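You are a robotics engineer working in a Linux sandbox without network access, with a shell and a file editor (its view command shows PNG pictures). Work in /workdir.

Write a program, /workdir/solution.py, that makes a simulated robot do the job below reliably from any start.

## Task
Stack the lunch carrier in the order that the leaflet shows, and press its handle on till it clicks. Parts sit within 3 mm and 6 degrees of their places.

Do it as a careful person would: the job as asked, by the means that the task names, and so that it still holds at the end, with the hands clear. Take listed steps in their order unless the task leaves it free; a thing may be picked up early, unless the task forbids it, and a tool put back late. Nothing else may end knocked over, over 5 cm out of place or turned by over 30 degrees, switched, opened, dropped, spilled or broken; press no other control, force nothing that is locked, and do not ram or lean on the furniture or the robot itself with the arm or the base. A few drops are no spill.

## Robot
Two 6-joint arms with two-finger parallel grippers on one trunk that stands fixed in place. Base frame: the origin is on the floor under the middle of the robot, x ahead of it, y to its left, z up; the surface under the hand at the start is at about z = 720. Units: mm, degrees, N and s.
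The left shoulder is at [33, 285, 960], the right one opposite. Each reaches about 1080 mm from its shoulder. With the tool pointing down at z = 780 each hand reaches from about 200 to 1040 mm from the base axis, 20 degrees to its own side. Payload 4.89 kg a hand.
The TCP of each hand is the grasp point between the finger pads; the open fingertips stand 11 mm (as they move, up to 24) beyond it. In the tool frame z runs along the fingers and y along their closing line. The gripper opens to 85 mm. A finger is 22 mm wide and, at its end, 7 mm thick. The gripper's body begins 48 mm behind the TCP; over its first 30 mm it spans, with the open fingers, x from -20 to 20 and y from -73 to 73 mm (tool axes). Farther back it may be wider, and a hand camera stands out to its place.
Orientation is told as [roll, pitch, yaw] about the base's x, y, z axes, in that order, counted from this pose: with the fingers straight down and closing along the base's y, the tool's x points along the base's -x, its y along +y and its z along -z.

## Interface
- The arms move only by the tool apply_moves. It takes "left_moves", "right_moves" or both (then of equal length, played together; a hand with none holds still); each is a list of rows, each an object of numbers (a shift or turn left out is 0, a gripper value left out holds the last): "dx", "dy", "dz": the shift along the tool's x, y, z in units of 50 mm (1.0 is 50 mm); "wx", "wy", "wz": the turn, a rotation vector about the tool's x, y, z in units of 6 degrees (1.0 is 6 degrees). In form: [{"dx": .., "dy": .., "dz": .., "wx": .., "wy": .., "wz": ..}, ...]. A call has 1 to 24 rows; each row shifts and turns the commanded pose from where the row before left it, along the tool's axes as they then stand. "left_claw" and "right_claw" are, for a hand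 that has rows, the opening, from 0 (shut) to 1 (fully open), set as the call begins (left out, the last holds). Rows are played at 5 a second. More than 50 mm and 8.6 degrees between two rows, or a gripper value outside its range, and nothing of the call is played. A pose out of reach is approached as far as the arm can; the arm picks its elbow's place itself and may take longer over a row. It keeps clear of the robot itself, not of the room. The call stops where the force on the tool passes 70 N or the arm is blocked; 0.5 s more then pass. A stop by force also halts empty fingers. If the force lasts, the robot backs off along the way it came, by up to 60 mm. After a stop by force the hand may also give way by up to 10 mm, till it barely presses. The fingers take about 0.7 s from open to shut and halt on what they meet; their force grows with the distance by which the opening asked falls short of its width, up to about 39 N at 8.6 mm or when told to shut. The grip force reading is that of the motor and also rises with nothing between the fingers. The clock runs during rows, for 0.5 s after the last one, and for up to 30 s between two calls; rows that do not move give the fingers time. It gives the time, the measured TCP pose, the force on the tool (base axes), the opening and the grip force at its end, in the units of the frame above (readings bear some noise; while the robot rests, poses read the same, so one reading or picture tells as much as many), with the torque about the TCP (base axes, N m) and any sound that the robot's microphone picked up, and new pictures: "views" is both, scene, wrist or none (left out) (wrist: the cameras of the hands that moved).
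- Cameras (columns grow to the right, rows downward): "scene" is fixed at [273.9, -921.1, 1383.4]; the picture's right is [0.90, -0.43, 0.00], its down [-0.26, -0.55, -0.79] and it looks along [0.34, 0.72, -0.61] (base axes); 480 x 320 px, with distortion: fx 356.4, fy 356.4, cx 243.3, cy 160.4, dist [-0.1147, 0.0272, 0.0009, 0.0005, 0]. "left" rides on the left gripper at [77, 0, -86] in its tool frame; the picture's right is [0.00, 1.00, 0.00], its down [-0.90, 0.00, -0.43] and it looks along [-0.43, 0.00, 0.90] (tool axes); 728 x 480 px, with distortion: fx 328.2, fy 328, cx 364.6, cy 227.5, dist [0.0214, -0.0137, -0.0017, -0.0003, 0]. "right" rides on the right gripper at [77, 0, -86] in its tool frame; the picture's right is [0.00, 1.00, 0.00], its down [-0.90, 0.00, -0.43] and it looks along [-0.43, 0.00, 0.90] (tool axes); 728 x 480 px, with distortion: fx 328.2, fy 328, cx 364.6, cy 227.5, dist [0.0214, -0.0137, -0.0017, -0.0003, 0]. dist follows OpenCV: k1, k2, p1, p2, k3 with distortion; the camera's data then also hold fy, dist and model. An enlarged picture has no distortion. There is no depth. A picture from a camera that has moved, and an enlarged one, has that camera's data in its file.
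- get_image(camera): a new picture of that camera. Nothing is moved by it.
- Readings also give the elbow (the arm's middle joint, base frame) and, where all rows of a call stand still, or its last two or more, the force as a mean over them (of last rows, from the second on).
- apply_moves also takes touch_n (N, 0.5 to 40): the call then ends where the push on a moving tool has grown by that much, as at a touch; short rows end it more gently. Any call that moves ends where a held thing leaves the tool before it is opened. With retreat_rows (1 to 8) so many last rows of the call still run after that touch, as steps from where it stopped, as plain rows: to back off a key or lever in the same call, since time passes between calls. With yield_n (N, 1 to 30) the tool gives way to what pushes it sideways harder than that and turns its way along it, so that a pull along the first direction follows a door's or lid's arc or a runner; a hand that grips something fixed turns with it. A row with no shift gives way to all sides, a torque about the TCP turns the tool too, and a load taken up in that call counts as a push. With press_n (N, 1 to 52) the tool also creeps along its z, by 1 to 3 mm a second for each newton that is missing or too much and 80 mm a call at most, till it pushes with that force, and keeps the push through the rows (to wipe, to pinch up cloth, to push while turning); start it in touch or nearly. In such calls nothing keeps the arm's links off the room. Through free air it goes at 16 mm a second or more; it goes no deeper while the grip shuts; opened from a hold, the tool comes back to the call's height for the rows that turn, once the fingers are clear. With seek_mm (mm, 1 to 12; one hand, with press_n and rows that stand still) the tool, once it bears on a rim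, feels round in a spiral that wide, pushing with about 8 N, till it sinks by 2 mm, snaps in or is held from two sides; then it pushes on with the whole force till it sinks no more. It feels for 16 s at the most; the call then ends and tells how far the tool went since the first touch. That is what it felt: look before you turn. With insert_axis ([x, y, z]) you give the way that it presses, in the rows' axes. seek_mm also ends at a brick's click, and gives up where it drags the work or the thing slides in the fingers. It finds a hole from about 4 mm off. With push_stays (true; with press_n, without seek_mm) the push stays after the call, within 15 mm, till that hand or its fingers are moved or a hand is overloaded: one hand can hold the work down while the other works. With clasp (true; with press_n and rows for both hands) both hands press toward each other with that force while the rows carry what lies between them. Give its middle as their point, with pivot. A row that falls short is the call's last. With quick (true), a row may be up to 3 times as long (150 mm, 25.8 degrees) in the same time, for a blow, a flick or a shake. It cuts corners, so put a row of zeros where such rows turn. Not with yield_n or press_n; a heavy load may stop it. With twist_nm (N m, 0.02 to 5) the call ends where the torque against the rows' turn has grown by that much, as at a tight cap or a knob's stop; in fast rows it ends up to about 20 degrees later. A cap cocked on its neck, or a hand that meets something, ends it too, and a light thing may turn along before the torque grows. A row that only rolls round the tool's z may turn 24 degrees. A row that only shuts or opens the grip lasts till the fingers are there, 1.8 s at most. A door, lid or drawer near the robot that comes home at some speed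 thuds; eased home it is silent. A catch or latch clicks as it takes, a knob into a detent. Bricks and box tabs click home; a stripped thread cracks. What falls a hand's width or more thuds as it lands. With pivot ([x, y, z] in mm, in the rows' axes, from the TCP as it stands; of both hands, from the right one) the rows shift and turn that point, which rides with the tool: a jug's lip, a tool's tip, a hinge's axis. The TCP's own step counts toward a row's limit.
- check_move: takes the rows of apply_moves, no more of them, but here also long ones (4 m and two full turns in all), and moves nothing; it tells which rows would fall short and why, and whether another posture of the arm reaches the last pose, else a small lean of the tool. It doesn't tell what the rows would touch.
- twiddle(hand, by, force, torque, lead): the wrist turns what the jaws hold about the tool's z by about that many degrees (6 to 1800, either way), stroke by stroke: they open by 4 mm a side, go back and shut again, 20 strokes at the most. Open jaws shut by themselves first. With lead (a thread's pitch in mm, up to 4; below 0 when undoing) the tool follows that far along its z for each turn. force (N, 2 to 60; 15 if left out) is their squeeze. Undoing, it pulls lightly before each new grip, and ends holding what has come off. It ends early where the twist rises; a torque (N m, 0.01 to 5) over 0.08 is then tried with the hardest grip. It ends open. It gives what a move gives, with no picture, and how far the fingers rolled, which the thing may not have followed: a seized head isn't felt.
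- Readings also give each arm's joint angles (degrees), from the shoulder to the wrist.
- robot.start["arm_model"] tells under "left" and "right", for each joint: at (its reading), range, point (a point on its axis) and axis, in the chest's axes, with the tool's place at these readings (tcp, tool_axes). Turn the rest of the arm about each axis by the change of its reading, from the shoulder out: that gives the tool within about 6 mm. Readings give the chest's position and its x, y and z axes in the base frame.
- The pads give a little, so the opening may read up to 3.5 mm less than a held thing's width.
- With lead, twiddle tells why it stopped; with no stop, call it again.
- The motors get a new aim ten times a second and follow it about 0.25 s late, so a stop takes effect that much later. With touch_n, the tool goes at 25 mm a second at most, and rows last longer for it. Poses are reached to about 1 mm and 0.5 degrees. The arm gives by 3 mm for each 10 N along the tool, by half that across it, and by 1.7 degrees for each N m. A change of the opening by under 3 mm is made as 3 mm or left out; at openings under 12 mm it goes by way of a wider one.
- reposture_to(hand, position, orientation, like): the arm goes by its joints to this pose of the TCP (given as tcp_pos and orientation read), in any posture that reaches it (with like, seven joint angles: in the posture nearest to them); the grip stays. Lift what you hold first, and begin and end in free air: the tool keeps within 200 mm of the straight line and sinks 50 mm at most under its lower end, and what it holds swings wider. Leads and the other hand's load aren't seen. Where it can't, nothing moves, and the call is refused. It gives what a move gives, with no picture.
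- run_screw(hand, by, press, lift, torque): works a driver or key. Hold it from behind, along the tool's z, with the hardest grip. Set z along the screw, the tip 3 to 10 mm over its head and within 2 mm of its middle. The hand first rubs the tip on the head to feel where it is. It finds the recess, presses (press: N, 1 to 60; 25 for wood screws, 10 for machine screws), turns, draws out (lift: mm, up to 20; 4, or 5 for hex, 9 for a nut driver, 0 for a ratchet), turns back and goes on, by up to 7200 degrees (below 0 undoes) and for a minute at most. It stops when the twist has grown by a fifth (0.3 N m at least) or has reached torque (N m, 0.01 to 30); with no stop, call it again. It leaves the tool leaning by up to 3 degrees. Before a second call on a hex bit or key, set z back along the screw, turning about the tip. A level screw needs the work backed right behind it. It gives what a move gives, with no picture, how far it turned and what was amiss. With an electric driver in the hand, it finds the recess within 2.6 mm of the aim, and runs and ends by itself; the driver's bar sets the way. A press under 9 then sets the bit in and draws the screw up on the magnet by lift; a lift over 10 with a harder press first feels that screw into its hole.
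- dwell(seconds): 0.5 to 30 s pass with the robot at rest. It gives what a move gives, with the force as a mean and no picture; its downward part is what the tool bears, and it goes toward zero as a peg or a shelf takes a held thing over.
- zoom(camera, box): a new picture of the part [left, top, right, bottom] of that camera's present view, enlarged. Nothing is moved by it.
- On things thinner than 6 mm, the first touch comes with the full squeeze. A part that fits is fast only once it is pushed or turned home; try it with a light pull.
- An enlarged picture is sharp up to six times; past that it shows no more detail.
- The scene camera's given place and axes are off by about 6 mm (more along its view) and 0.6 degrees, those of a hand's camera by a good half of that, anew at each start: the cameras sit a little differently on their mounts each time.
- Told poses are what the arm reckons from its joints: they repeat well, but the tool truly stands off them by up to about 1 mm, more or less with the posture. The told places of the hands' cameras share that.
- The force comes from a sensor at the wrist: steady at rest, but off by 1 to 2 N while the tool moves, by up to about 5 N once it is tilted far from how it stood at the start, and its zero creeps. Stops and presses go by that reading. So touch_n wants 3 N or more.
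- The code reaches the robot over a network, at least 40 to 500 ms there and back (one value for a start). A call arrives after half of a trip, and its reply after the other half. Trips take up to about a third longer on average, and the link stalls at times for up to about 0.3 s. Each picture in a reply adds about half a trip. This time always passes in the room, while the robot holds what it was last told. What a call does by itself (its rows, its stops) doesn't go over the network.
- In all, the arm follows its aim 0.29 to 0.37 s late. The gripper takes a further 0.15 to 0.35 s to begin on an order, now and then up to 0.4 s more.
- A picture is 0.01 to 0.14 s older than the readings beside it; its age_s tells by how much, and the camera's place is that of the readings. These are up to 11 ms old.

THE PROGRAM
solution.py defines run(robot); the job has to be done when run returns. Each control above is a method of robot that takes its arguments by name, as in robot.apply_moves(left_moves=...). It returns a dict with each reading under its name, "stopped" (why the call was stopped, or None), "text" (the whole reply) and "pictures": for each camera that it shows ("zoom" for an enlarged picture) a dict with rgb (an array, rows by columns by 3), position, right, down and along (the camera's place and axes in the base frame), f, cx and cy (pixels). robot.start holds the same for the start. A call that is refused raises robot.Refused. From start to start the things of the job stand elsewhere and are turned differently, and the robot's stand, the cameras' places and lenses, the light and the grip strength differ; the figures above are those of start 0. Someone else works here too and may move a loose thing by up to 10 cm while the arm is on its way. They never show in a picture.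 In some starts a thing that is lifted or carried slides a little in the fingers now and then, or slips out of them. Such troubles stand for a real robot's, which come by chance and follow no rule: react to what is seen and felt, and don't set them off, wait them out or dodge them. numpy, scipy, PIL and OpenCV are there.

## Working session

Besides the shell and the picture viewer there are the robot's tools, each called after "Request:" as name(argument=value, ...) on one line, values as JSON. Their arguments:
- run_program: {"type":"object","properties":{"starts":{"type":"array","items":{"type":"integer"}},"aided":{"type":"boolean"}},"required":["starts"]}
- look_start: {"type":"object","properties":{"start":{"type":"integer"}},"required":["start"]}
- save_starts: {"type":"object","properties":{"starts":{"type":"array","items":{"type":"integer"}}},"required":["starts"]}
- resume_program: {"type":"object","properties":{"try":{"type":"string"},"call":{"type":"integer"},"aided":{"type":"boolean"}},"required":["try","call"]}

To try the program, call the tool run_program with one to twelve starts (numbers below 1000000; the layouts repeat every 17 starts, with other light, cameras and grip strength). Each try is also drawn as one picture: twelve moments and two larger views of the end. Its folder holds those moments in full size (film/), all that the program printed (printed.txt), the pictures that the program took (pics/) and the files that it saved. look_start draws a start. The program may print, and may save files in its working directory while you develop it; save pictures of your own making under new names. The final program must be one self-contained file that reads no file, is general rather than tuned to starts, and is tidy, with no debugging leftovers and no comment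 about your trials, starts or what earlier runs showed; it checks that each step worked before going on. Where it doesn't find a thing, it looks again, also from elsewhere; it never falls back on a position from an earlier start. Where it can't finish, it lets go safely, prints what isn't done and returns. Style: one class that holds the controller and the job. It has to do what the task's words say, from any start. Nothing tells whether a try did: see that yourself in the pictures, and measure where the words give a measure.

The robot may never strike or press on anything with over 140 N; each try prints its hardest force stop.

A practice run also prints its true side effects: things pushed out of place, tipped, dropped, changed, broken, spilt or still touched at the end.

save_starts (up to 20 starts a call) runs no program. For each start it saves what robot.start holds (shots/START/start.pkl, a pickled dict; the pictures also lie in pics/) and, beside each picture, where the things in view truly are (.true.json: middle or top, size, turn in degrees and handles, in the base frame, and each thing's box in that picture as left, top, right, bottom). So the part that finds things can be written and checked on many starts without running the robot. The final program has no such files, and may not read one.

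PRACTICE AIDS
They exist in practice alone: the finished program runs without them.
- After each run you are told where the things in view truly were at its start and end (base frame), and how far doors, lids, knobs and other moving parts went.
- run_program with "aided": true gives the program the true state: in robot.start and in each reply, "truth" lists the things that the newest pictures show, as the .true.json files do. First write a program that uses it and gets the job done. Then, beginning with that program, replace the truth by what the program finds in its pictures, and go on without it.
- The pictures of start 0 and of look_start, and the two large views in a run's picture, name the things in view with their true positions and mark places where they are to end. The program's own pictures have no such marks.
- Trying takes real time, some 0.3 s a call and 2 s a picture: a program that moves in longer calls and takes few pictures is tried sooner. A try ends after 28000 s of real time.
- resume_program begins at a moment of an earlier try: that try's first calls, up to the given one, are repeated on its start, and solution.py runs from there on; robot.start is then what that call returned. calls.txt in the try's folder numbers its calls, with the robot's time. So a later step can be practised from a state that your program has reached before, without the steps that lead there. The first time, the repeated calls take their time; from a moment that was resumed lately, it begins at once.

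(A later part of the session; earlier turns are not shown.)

View /workdir/runs/009_start1/film.png

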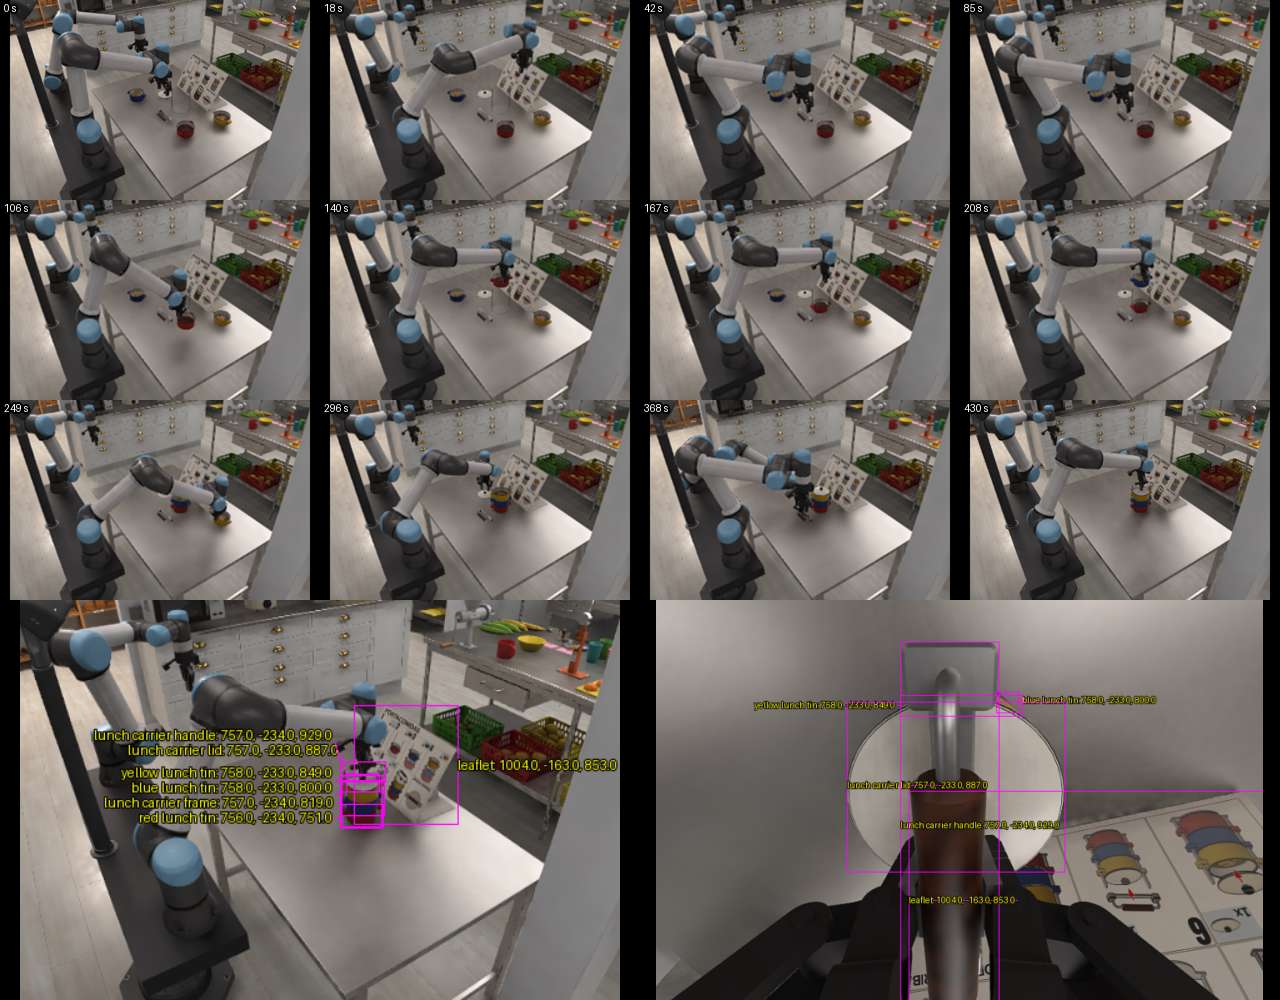

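```bash
cd /workdir; cat > dev/lg.sh <<'E'
#!/bin/bash
# lg.sh run from-regex [to-regex]
sed -n "/$2/,${3:+/$3/}${3:+p}" /dev/null 2>/dev/null
if [ -n "$3" ]; then R="/$2/,/$3/p"; else R="/$2/,\$p"; fi
sed -n "$R" /workdir/runs/$1/log.txt | grep -E '^(  t=|    fit|PRINT|VIEW|  IDENT|MOUNT)' | sed -e 's/feel_towards\/<genexpr>\/line/feel/' -e "s/{'touch_n': /T/" -e "s/{'\(right\|left\)_claw': \(....\)[0-9]*}/C\2/" -e 's/  */ /g' -e 's/the force on the tool changed by as much as was asked; the commanded pose is now[a-z ]*/TOUCH/' | cut -c1-${W:-190}
E
chmod +x dev/lg.sh; dev/lg.sh 009_start1 'PRINT yellow height' | grep -v 'VIEW'; grep -n 'heard\|^pressed\|height\|seated' runs/009_start[01]/printed.txt | cut -c1-150
```

```text
PRINT yellow height 99.26011806265126 seat 102.2
 t=281.1 r put_on/release/set_fingers n=3 [741.4, -282.9, 884.1] [-0.4, -0.4, -17.6] err 0.2 0.28 F [-0.2, -0.3, 0.1] w 21.8 C0.25 
 t=283.7 r put_on/rise/line n=9 [741.2, -283.3, 1008.8] [-0.4, -0.4, -17.6] err 0.9 0.21 F [-0.4, -0.4, -0.4] w 21.8 
 t=286.1 r is_seated/go_to_see/travel n=6 [772.7, -227.2, 1022.4] [0.1, 7.9, 15.1] err 0.5 0.15 F [-0.5, -0.8, -0.1] w 21.8 
 fit is_seated ['red'] sup 0.84 n 340 merit 0.93 d [ 0.74 -0.54 -1.61 -0. -0.43 0.19] at [ 758.06 -231.93 820.67 162.69 0.43]
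PRINT seated yellow 0.9336942484946744 [ 0.74 -0.54 -1.61 -0. -0.43 0.19]
 t=288.7 r find/go_to_see/travel n=6 [703.2, -48.5, 1013.1] [-0.1, -5.0, 30.1] err 0.4 0.15 F [-0.2, 0.3, 0.1] w 21.8 
 fit confirm ['lid'] sup 0.43 n 160 merit 0.97 d [ 1.35 1.59 -1.69 0. 0.01 -0. ] at [764.15 -12.84 718.31 -0. 0.01]
 t=291.3 r fetch/take/travel n=6 [763.7, -13.6, 828.5] [-0.1, 0.2, 30.1] err 1.2 0.24 F [-0.5, 0.7, 0.2] w 45.9 C0.54 
 fit confirm ['lid'] sup 0.84 n 154 merit 0.95 d [ 0.16 0.25 -1.05 0.04 -0.03 -0.03] at [764.31 -12.6 718.95 -0.03 0.05]
 t=293.0 r fetch/take/settle n=2 [764.4, -12.7, 830.7] [-0.1, 0.1, 30.1] err 0.3 0.19 F [-0.5, 0.4, -0.4] w 45.9 
 t=296.2 r feel n=12 [764.5, -12.9, 786.2] [-0.1, 0.1, 30.1] err 0.4 0.19 F [-0.9, -0.2, 0.7] w 45.9 T4} 
 fit confirm ['lid'] sup 0.85 n 129 merit 0.91 d [ 0.2 0.11 -0.77 0.06 -0.11 -0.02] at [764.51 -12.49 719.23 -0.05 0.13]
 t=298.9 r feel n=7 [764.7, -12.6, 760.9] [-0.1, 0.1, 30.1] err 0.2 0.21 F [0.1, 0.2, 0.3] w 45.9 T4} 
 fit confirm ['lid'] sup 0.88 n 107 merit 0.89 d [ 0.34 0.08 -1.42 -0. -0.01 -0. ] at [764.85 -12.41 718.58 -0.05 0.01]
 t=301.4 r take/grasp/set_fingers n=3 [764.8, -12.6, 761.2] [-0.1, 0.1, 30.1] err 0.3 0.16 F [-0.4, 0.3, 1.3] w 23.7 {'right_claw': 0.0} 
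 t=303.2 r take/rise/line n=5 [764.2, -12.8, 831.0] [-0.1, 0.1, 30.1] err 0.5 0.12 F [-0.6, 0.2, -1.1] w 23.7 
 fit measure_load ['lid'] sup 0.71 n 104 merit 0.82 d [ 0.13 -0.32 1.15 0.24 -1.16 -0.01] at [764.38 -12.93 789.52 -0.06 1.19]
 t=305.8 r put_on/sight_carrier/travel n=10 [716.3, -52.1, 916.3] [0.2, 0.6, 20.8] err 91.0 8.16 F [0.1, 0.0, 0.8] w 0.0 stopped in row 5 (right hand): the held thing left the tool; the comm
PRINT the lid slipped out of the right hand
 t=307.6 r find/go_to_see/travel n=4 [656.6, -85.7, 1013.8] [-0.3, -5.0, 29.4] err 0.5 0.31 F [0.0, 0.4, -0.3] w 0.0 
 fit confirm ['lid'] sup 0.19 n 160 merit 0.17 d [-0.5 2.47 0.04 0. 0. 0. ] at [715.54 -49.71 720.04 0. 0. ]
 IDENT lid [735.62 -39.72 718.35 0. 0.01] 0.98 ([735.0, -41.0, 736.0], 33.0, 0)
 fit confirm carrier sup 0.66 n 439 merit 0.82 d [ 0.13 0.85 -0.53 0.1 -0.12 0.06] at [ 757.45 -230.54 719.47 162.56 0.15]
 t=310.6 r fetch/take/travel n=7 [735.4, -39.1, 828.7] [0.1, 0.1, 29.8] err 0.9 0.24 F [-0.6, 0.2, 0.4] w 45.5 C0.54 
 fit confirm ['lid'] sup 0.84 n 156 merit 0.94 d [-0.16 0.41 -1.08 0.03 -0.02 -0.02] at [735.46 -39.3 718.92 -0.02 0.04]
 t=312.2 r fetch/take/settle n=2 [735.6, -39.2, 831.4] [0.1, 0.0, 29.8] err 0.4 0.20 F [-0.4, 0.2, 0.5] w 45.5 
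 t=315.5 r feel n=12 [735.6, -39.4, 785.3] [0.1, 0.0, 29.8] err 0.7 0.20 F [-0.7, 0.8, 0.6] w 45.5 T4} 
 fit confirm ['lid'] sup 0.84 n 122 merit 0.92 d [ 0.48 0.18 -0.89 0.06 -0.11 -0.02] at [735.94 -39.12 719.11 -0.04 0.12]
 t=318.1 r feel n=7 [736.1, -38.3, 761.0] [0.1, 0.0, 29.8] err 0.8 0.19 F [-0.8, 0.2, 0.4] w 45.5 T4} 
 fit confirm ['lid'] sup 0.88 n 108 merit 0.88 d [ 0.23 -0.03 -1.35 -0.01 -0.02 -0. ] at [736.18 -39.15 718.65 -0.05 0.02]
 t=320.6 r take/grasp/set_fingers n=3 [736.1, -38.4, 761.0] [0.0, 0.0, 30.0] err 0.5 0.09 F [-0.5, 0.3, 0.7] w 24.1 {'right_claw': 0.0} 
 t=322.4 r take/rise/line n=5 [736.1, -38.6, 831.2] [0.1, 0.0, 30.0] err 0.3 0.10 F [-0.4, 0.3, -0.7] w 24.1 
 fit measure_load ['lid'] sup 0.74 n 104 merit 0.82 d [ 0.08 0.31 0.62 0.32 -1.39 -0.01] at [736.22 -38.98 789.48 -0.06 1.41]
 t=325.9 r put_on/sight_carrier/travel n=10 [674.6, -85.7, 989.6] [0.4, 1.2, 12.8] err 0.5 0.25 F [-0.4, 0.2, -0.9] w 24.1 
 fit confirm carrier sup 0.71 n 401 merit 0.78 d [ 0.33 -0.18 -1.35 -0.05 -0.18 -0.14] at [ 757.79 -230.72 718.65 162.42 0.19]
 fit refine_straps ['frame'] sup 0.67 n 105 merit 0.44 d [-0.92 -0.7 -0.29 0. 0. 0.36] at [ 756.87 -231.41 719.71 162.78 0. ]
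 t=330.5 r install/put_on/travel n=16 [757.8, -231.2, 977.6] [0.4, 1.3, 12.8] err 0.3 0.09 F [0.0, 0.1, -0.5] w 24.1 
 fit measure_load ['lid'] sup 0.72 n 107 merit 0.84 d [-0.75 0.63 -0.58 0.36 0.97 0. ] at [ 756.08 -230.97 935.31 -17.26 0.96]
 fit line_up carrier sup 0.61 n 123 merit 0.48 d [ 1.55 -0.42 -0.08 0. 0. 0.13] at [ 758.41 -231.83 719.63 162.91 0. ]
 fit refine_straps ['frame'] sup 0.51 n 39 merit 0.14 d [ 0.51 -0.26 -0.01 0. 0. 0.09] at [ 757.38 -231.68 719.99 162.87 0. ]
 t=332.3 r put_on/line_up/settle n=2 [758.6, -231.4, 978.2] [-0.3, 0.6, 12.8] err 0.3 0.23 F [0.0, 0.5, -0.5] w 24.1 
 t=335.1 r feel n=10 [758.7, -231.7, 933.3] [-0.3, 0.6, 12.8] err 0.3 0.17 F [-0.3, -0.3, -0.1] w 24.1 T4} 
 fit measure_load ['lid'] sup 0.75 n 105 merit 0.85 d [ 0.1 0.28 0.66 0.62 -0.97 0.02] at [ 757.7 -231.58 891.65 -17.24 1.01]
 fit line_up carrier sup 0.55 n 127 merit 0.42 d [ 0.51 0.49 0.58 -0. -0. 0.53] at [ 757.89 -231.19 720.57 163.4 0. ]
 fit refine_straps ['frame'] sup 0.66 n 47 merit 0.21 d [ 0.16 -0.07 -0.17 0. 0. -0.14] at [ 757.54 -231.74 719.83 162.72 0. ]
 t=336.9 r put_on/line_up/settle n=2 [758.6, -231.7, 932.2] [-0.3, 1.5, 12.8] err 0.6 0.24 F [0.1, -0.1, 0.5] w 24.1 
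 t=339.3 r feel n=8 [758.5, -232.8, 920.1] [-0.3, 1.5, 12.8] err 1.3 0.18 F [0.5, 0.8, 0.3] w 24.1 T3.5} 
 t=341.8 r feel n=10 [758.9, -232.3, 914.1] [-0.3, 1.5, 12.8] err 5.7 0.14 F [0.6, 0.4, 0.6] w 24.1 T4} stopped in row 9 (right hand): the force on the tool changed by as much as was asked; 
PRINT lid height 152.6420586574951 seat 151.8
 t=343.6 r put_on/release/set_fingers n=3 [758.9, -232.3, 914.1] [-0.3, 1.5, 12.8] err 0.0 0.00 F [0.0, -0.1, 0.2] w 46.2 C0.54 
 t=345.9 r put_on/rise/line n=7 [758.5, -231.9, 1007.4] [-0.3, 1.5, 12.8] err 0.7 0.00 F [0.0, 0.2, -0.2] w 46.2 
 t=347.4 r is_seated/go_to_see/travel n=3 [737.2, -237.0, 1071.3] [-0.1, -5.0, 15.0] err 0.9 0.15 F [0.1, 0.6, -0.1] w 46.2 
 fit is_seated ['lid'] sup 0.48 n 160 merit 0.98 d [-0.21 -0.47 -1.57 0.03 -0.96 0. ] at [ 757.33 -232.22 870.06 162.72 0.96]
PRINT seated lid 0.980487940440004 [-0.21 -0.47 -1.57 0.03 -0.96 0. ]
 t=349.7 r find/go_to_see/travel n=5 [596.8, -244.6, 1011.0] [-0.1, 8.1, 18.0] err 1.1 0.15 F [0.8, -0.2, 0.2] w 46.2 
 fit confirm ['handle'] sup 0.48 n 258 merit 0.82 d [-0.58 0.7 0.5 -0. 0. -0.37] at [ 627.97 -240.95 736.73 -88.13 100. ]
 t=353.1 r make_way/park/travel n=10 [429.4, -519.9, 1060.4] [0.0, 0.1, 0.0] err 0.7 0.10 F [-0.3, 0.4, 0.2] w 46.2 
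 t=358.4 l fetch/take/travel n=21 [619.7, -206.1, 819.9] [10.0, 0.2, -88.4] err 1.8 0.34 F [-0.4, 0.5, 0.1] w 13.7 C0.16 
 fit confirm ['handle'] sup 0.65 n 166 merit 0.75 d [-0.24 -0.86 -2.3 -0.01 0.01 -0.02] at [ 627.72 -241.81 733.93 -88.15 99.99]
 t=360.1 l fetch/take/settle n=2 [619.4, -206.6, 820.1] [10.0, 0.2, -88.3] err 1.4 0.25 F [0.1, 0.1, 0.0] w 13.7 
 t=363.3 l feel n=12 [620.1, -206.0, 774.2] [10.0, 0.2, -88.3] err 1.3 0.25 F [0.1, 0.1, 0.4] w 13.7 T4} 
 fit confirm ['handle'] sup 0.71 n 141 merit 0.84 d [-0.21 -0.82 -3.39 -0.04 0.05 -0.04] at [ 627.52 -242.63 732.84 -88.19 99.95]
 t=366.0 l feel n=7 [620.6, -207.0, 749.5] [10.0, 0.2, -88.3] err 0.9 0.23 F [-0.4, 0.1, 0.3] w 13.7 T4} 
 fit confirm ['handle'] sup 0.69 n 115 merit 0.72 d [ 0.26 0.29 -1.88 -0.03 -0.05 -0.26] at [ 627.76 -242.35 734.35 -88.45 100.04]
 t=368.5 l take/grasp/set_fingers n=3 [620.7, -207.0, 749.7] [10.0, 0.1, -88.3] err 0.5 0.09 F [0.0, 0.0, 0.1] w 4.1 {'left_claw': 0.0} 
 t=370.3 l take/rise/line n=5 [619.9, -206.8, 819.7] [10.0, 0.2, -88.3] err 0.7 0.15 F [-0.1, 0.0, -1.4] w 4.1 
 fit measure_load ['handle'] sup 0.68 n 90 merit 0.56 d [ 0.34 0.7 1.12 -1.34 -0.01 0.62] at [ 627.31 -241.43 805.4 -87.83 100.01]
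 t=377.9 l fetch/hand_over/travel n=25 [555.1, 9.3, 843.0] [-45.4, 0.4, -1.4] err 0.8 0.39 F [-0.9, -0.8, 0.6] w 4.1 
 fit measure_load ['handle'] sup 0.71 n 84 merit 0.54 d [ 0.71 0.93 1.24 -1.7 -1.37 0.5 ] at [590.39 1.33 830.7 0.6 42.93]
 t=382.1 r fetch/hand_over/travel n=14 [588.0, -81.2, 918.7] [42.7, -1.4, 0.6] err 1.2 0.21 F [-0.4, 0.0, 0.8] w 40.3 C0.47 
 fit measure_load ['handle'] sup 0.66 n 181 merit 0.72 d [-0.85 1.06 -1.28 0.91 1.83 -1.64] at [589.44 2.39 829.42 -1.05 43.81]
 t=383.7 r fetch/hand_over/settle n=2 [588.0, -81.3, 916.2] [43.9, 0.4, -1.0] err 0.7 0.10 F [0.3, 0.1, 0.4] w 40.3 
 t=386.4 r feel n=9 [588.4, -57.6, 890.9] [43.9, 0.4, -0.9] err 0.8 0.16 F [0.1, 0.4, 0.5] w 40.3 T4} 
 t=389.0 r feel n=9 [589.0, -32.5, 866.1] [43.9, 0.4, -0.9] err 0.3 0.17 F [0.7, 0.1, 0.8] w 40.3 T4} 
 t=391.0 r hand_over/grasp/set_fingers n=3 [588.6, -33.0, 865.9] [43.9, 0.4, -0.9] err 0.6 0.13 F [0.0, 0.1, 1.2] w 18.9 {'right_claw': 0.0} 
 t=392.8 l hand_over/release/set_fingers n=3 [554.9, 9.0, 843.0] [-44.9, 0.2, -1.4] err 0.7 0.33 F [-1.1, -0.6, 1.5] w 14.1 C0.16 
 t=394.8 l fetch/hand_over/line n=6 [557.1, 58.9, 892.5] [-45.0, 0.2, -1.3] err 0.6 0.24 F [-0.5, -0.9, 0.7] w 14.1 
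 t=398.6 l hand_over/park/travel n=14 [430.2, 520.1, 1059.4] [-0.3, -0.1, -0.2] err 0.6 0.37 F [0.2, -0.1, -0.1] w 14.1 
 fit measure_load ['handle'] sup 0.69 n 101 merit 0.68 d [ 0.88 1.28 -0.73 1.26 0.44 0.49] at [590.32 3.78 828.49 -0.54 45.07]
 t=406.8 r put_on/sight_carrier/travel n=29 [723.9, -335.3, 1000.6] [-1.3, -0.5, -17.1] err 0.9 0.19 F [0.6, 0.5, -0.2] w 18.9 
 fit confirm carrier sup 0.67 n 398 merit 0.86 d [-0.39 -1.68 0.25 -0.09 -0.1 -0.17] at [ 757.15 -233.42 720.25 162.55 0.14]
 fit refine_straps ['frame'] sup 0.68 n 109 merit 0.44 d [-0.56 0.31 0.56 0. 0. -0.04] at [ 756.59 -233.11 720.56 162.51 0. ]
 t=410.6 r install/put_on/travel n=12 [755.0, -232.3, 988.6] [-1.3, -0.5, -17.1] err 0.3 0.34 F [0.0, 0.8, -0.3] w 18.9 
 fit measure_load ['handle'] sup 0.71 n 101 merit 0.70 d [ 0.08 0.41 0.22 -0.11 0.2 -0.23] at [ 756.7 -232.95 936.58 -17.42 0.39]
 fit line_up carrier sup 0.55 n 129 merit 0.41 d [ 0.9 0.76 -0.55 -0. 0. -0.02] at [ 757.48 -232.35 720.01 162.49 0. ]
 fit refine_straps ['frame'] sup 0.00 n 0 merit 0.00 d [0. 0. 0. 0. 0. 0.] at [ 756.59 -233.11 720. 162.51 0. ]
 t=412.3 r put_on/line_up/settle n=2 [755.0, -232.3, 988.5] [-1.3, -0.5, -17.1] err 0.7 0.40 F [0.0, 0.9, -0.5] w 18.9 
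 t=413.8 r feel n=3 [755.2, -232.2, 977.3] [-1.3, -0.5, -17.1] err 0.9 0.30 F [0.3, -0.5, 0.2] w 18.9 T4} 
 fit measure_load ['handle'] sup 0.75 n 99 merit 0.66 d [-0.25 -0.12 0.06 -0.07 -0.32 0.27] at [ 756.65 -232.97 925.34 -17.15 0.29]
 fit line_up carrier sup 0.62 n 122 merit 0.40 d [ 0.41 0.69 -0.32 -0. 0. 0.01] at [ 757. -232.42 719.68 162.53 0. ]
 fit refine_straps ['frame'] sup 0.00 n 0 merit 0.00 d [0. 0. 0. 0. 0. 0.] at [ 756.59 -233.11 720. 162.51 0. ]
 t=415.5 r put_on/line_up/settle n=2 [755.4, -232.5, 977.0] [-0.8, -0.7, -17.6] err 0.3 0.39 F [0.4, -0.3, 0.0] w 18.9 
 t=418.2 r feel n=9 [755.0, -232.7, 964.6] [-0.8, -0.7, -17.6] err 0.7 0.29 F [-0.1, -0.1, -0.4] w 18.9 T3.5} 
 t=421.1 r feel n=11 [755.4, -232.6, 956.0] [-0.8, -0.5, -17.6] err 4.6 0.16 F [0.5, -0.2, 1.2] w 18.9 T4} stopped in row 11 (right hand): the force on the tool changed by as much as was ask
PRINT handle height 184.04182438834914 seat 185.0
 t=423.9 r install/put_on/press_home n=10 [755.4, -232.7, 953.8] [-0.6, -0.8, -17.6] err 2.2 0.36 F [0.0, 2.4, 14.6] w 18.9 {'press_n': 15} snap
PRINT pressed 15 181.851802064122 clock: 423.9
 t=426.7 r install/put_on/press_home n=10 [756.2, -232.9, 939.8] [-0.7, -1.1, -17.6] err 15.7 0.53 F [-0.6, 0.5, 22.3] w 18.5 {'press_n': 30} 
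PRINT pressed 30 167.8619027548133 clock: 426.7
 t=429.6 r install/put_on/press_home n=10 [756.5, -232.7, 933.2] [-0.2, -1.0, -17.6] err 6.6 0.51 F [-4.5, 1.9, 47.4] w 20.7 {'press_n': 48} 
PRINT pressed 48 161.26223058386324 clock: 429.6
 fit measure_load ['handle'] sup 0.35 n 154 merit 0.33 d [-3.41 -0.27 -0.22 5.92 -2.41 -3.17] at [ 755.27 -232.94 881.04 -20.89 7.27]
 fit measure_load ['handle'] sup 0.35 n 154 merit 0.33 d [-3.41 -0.27 -0.22 5.92 -2.41 -3.17] at [ 755.27 -232.94 881.04 -20.89 7.27]
 fit measure_load ['handle'] sup 0.30 n 124 merit 0.34 d [-2.55 -1.32 -2.44 5.61 7. -2.9 ] at [ 764.69 -236.7 879.97 -20.85 4.39]
 fit measure_load ['handle'] sup 0.35 n 153 merit 0.42 d [ 6.67 -3.59 1.54 2.84 -8.4 -3.6 ] at [ 756.72 -233.52 883.23 -20.72 6.73]
 fit measure_load ['handle'] sup 0.32 n 120 merit 0.32 d [-4.03 -0.26 7.94 2.55 -1.88 -2.88] at [ 754.78 -233. 881.21 -20.58 4.14]
 fit measure_load ['handle'] sup 0.29 n 143 merit 0.37 d [-6.32 0.13 9.29 6.95 4.05 -4.06] at [ 761.05 -235.32 883.7 -22.35 7.44]
 fit measure_load ['handle'] sup 0.32 n 124 merit 0.33 d [ 7.37 -0.58 4.29 -3.89 -10.65 1.05] at [ 757.55 -230.58 877.98 -16.66 1.92]
 fit measure_load ['handle'] sup 0.29 n 126 merit 0.37 d [-2.42 -1. -0.65 1.83 1.66 -2.86] at [ 763.88 -236.09 880.75 -20.49 2.57]
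 fit measure_load ['handle'] sup 0.29 n 118 merit 0.34 d [-11.12 1.58 0.71 5.11 10.14 -3.25] at [ 763.75 -236.22 883.26 -21. 2.4 ]
 fit measure_load ['handle'] sup 0.37 n 153 merit 0.39 d [-0.55 -1.33 2.07 2.84 -7.21 -3.53] at [ 757.13 -233.68 883.91 -20.64 6.87]
 fit measure_load ['handle'] sup 0.41 n 114 merit 0.39 d [-1.75 1.69 12.53 -1.8 1.46 0.63] at [ 764.68 -233.47 885.93 -17.01 1.36]
 fit measure_load ['handle'] sup 0.34 n 168 merit 0.30 d [-10.71 1.92 6.51 11.04 10.6 -3.03] at [ 764.28 -235.95 881.06 -21.11 8.33]
 fit measure_load ['handle'] sup 0.43 n 124 merit 0.46 d [-0.24 1.45 8.13 -3.63 -4.55 1.22] at [ 757.56 -230.97 881.97 -16.71 4.22]
 fit measure_load ['handle'] sup 0.28 n 156 merit 0.29 d [ 1.36 -1.49 -0.3 3.08 -5.01 -3.33] at [ 752.41 -231.74 880.82 -21.17 6.89]
 fit measure_load ['handle'] sup 0.35 n 129 merit 0.40 d [-2.99 -0.73 -2.9 5.74 7.27 -2.62] at [ 756.63 -233.69 879.37 -20.57 4.3 ]
 fit measure_load ['handle'] sup 0.28 n 130 merit 0.22 d [ 9.48 -4.64 -2.21 -1.27 -12.77 -3.14] at [ 751.91 -232.16 879.35 -20.67 4.88]
 fit measure_load ['handle'] sup 0.29 n 123 merit 0.24 d [ 1.69 0.91 6.23 -1.2 0.36 0.81] at [ 752.86 -229.41 879.35 -16.82 0.73]
 fit measure_load ['handle'] sup 0.29 n 116 merit 0.27 d [-3.45 -0.87 3.3 2.23 8.69 -3.12] at [ 756.29 -233.91 877.57 -20.65 1.64]
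 fit measure_load ['handle'] sup 0.30 n 123 merit 0.27 d [ 10.69 -1.55 4.62 -5.78 -11.94 1.42] at [ 753.24 -229.13 878.18 -16.35 3.88]
PRINT the handle cannot be made out in the right hand
runs/009_start0/printed.txt:1:red height 2.3146032682484474 seat 3.0
runs/009_start0/printed.txt:2:seated red 0.9165562456165658 [-0.16 -0.69 -0.37  0.24  0.13 -0.19]
runs/009_start0/printed.txt:3:blue height 50.4746330293932 seat 52.6
runs/009_start0/printed.txt:4:seated blue 0.8659205082216561 [ 0.96 -1.42  0.21 -0.33 -0.62  0.86]
runs/009_start0/printed.txt:5:yellow height 101.12985476426638 seat 102.2
runs/009_start0/printed.txt:6:seated yellow 0.8774289434462182 [-0.4  -2.03 -0.81  0.04  0.51 -0.16]
runs/009_start0/printed.txt:7:lid height 149.55038268197097 seat 151.8
runs/009_start0/printed.txt:8:seated lid 0.9778606601014268 [ 0.21  0.66 -1.2   0.44 -1.29 -0.01]
runs/009_start0/printed.txt:9:handle height 183.77524292007558 seat 185.0
runs/009_start0/printed.txt:10:pressed 15 182.5775792306689 clock: 361.8
runs/009_start0/printed.txt:32:heard: snap
runs/009_start0/printed.txt:33:pressed 30 166.48289680825985 clock: 364.7
runs/009_start0/printed.txt:55:pressed 48 159.77633369904345 clock: 367.6
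runs/009_start0/printed.txt:78:seated handle 0.7398195382434993 [ 1.33 -2.9  -2.04 -1.72 -2.64  1.1 ]
runs/009_start1/printed.txt:2:red height 1.7367670627351117 seat 3.0
runs/009_start1/printed.txt:3:seated red 0.9065003230620978 [-0.83  0.43 -0.34  0.6  -0.14  0.16]
runs/009_start1/printed.txt:4:blue height 50.38487243288614 seat 52.6
runs/009_start1/printed.txt:5:seated blue 0.9104560443578731 [ 1.   -0.54 -0.13  0.75 -1.3   0.08]
runs/009_start1/printed.txt:6:yellow height 99.26011806265126 seat 102.2
runs/009_start1/printed.txt:7:seated yellow 0.9336942484946744 [ 0.74 -0.54 -1.61 -0.   -0.43  0.19]
runs/009_start1/printed.txt:9:lid height 152.6420586574951 seat 151.8
runs/009_start1/printed.txt:10:seated lid 0.980487940440004 [-0.21 -0.47 -1.57  0.03 -0.96  0.  ]
runs/009_start1/printed.txt:11:handle height 184.04182438834914 seat 185.0
runs/009_start1/printed.txt:12:pressed 15 181.851802064122 clock: 423.9
runs/009_start1/printed.txt:34:heard: snap
runs/009_start1/printed.txt:35:pressed 30 167.8619027548133 clock: 426.7
runs/009_start1/printed.txt:57:pressed 48 161.26223058386324 clock: 429.6
```

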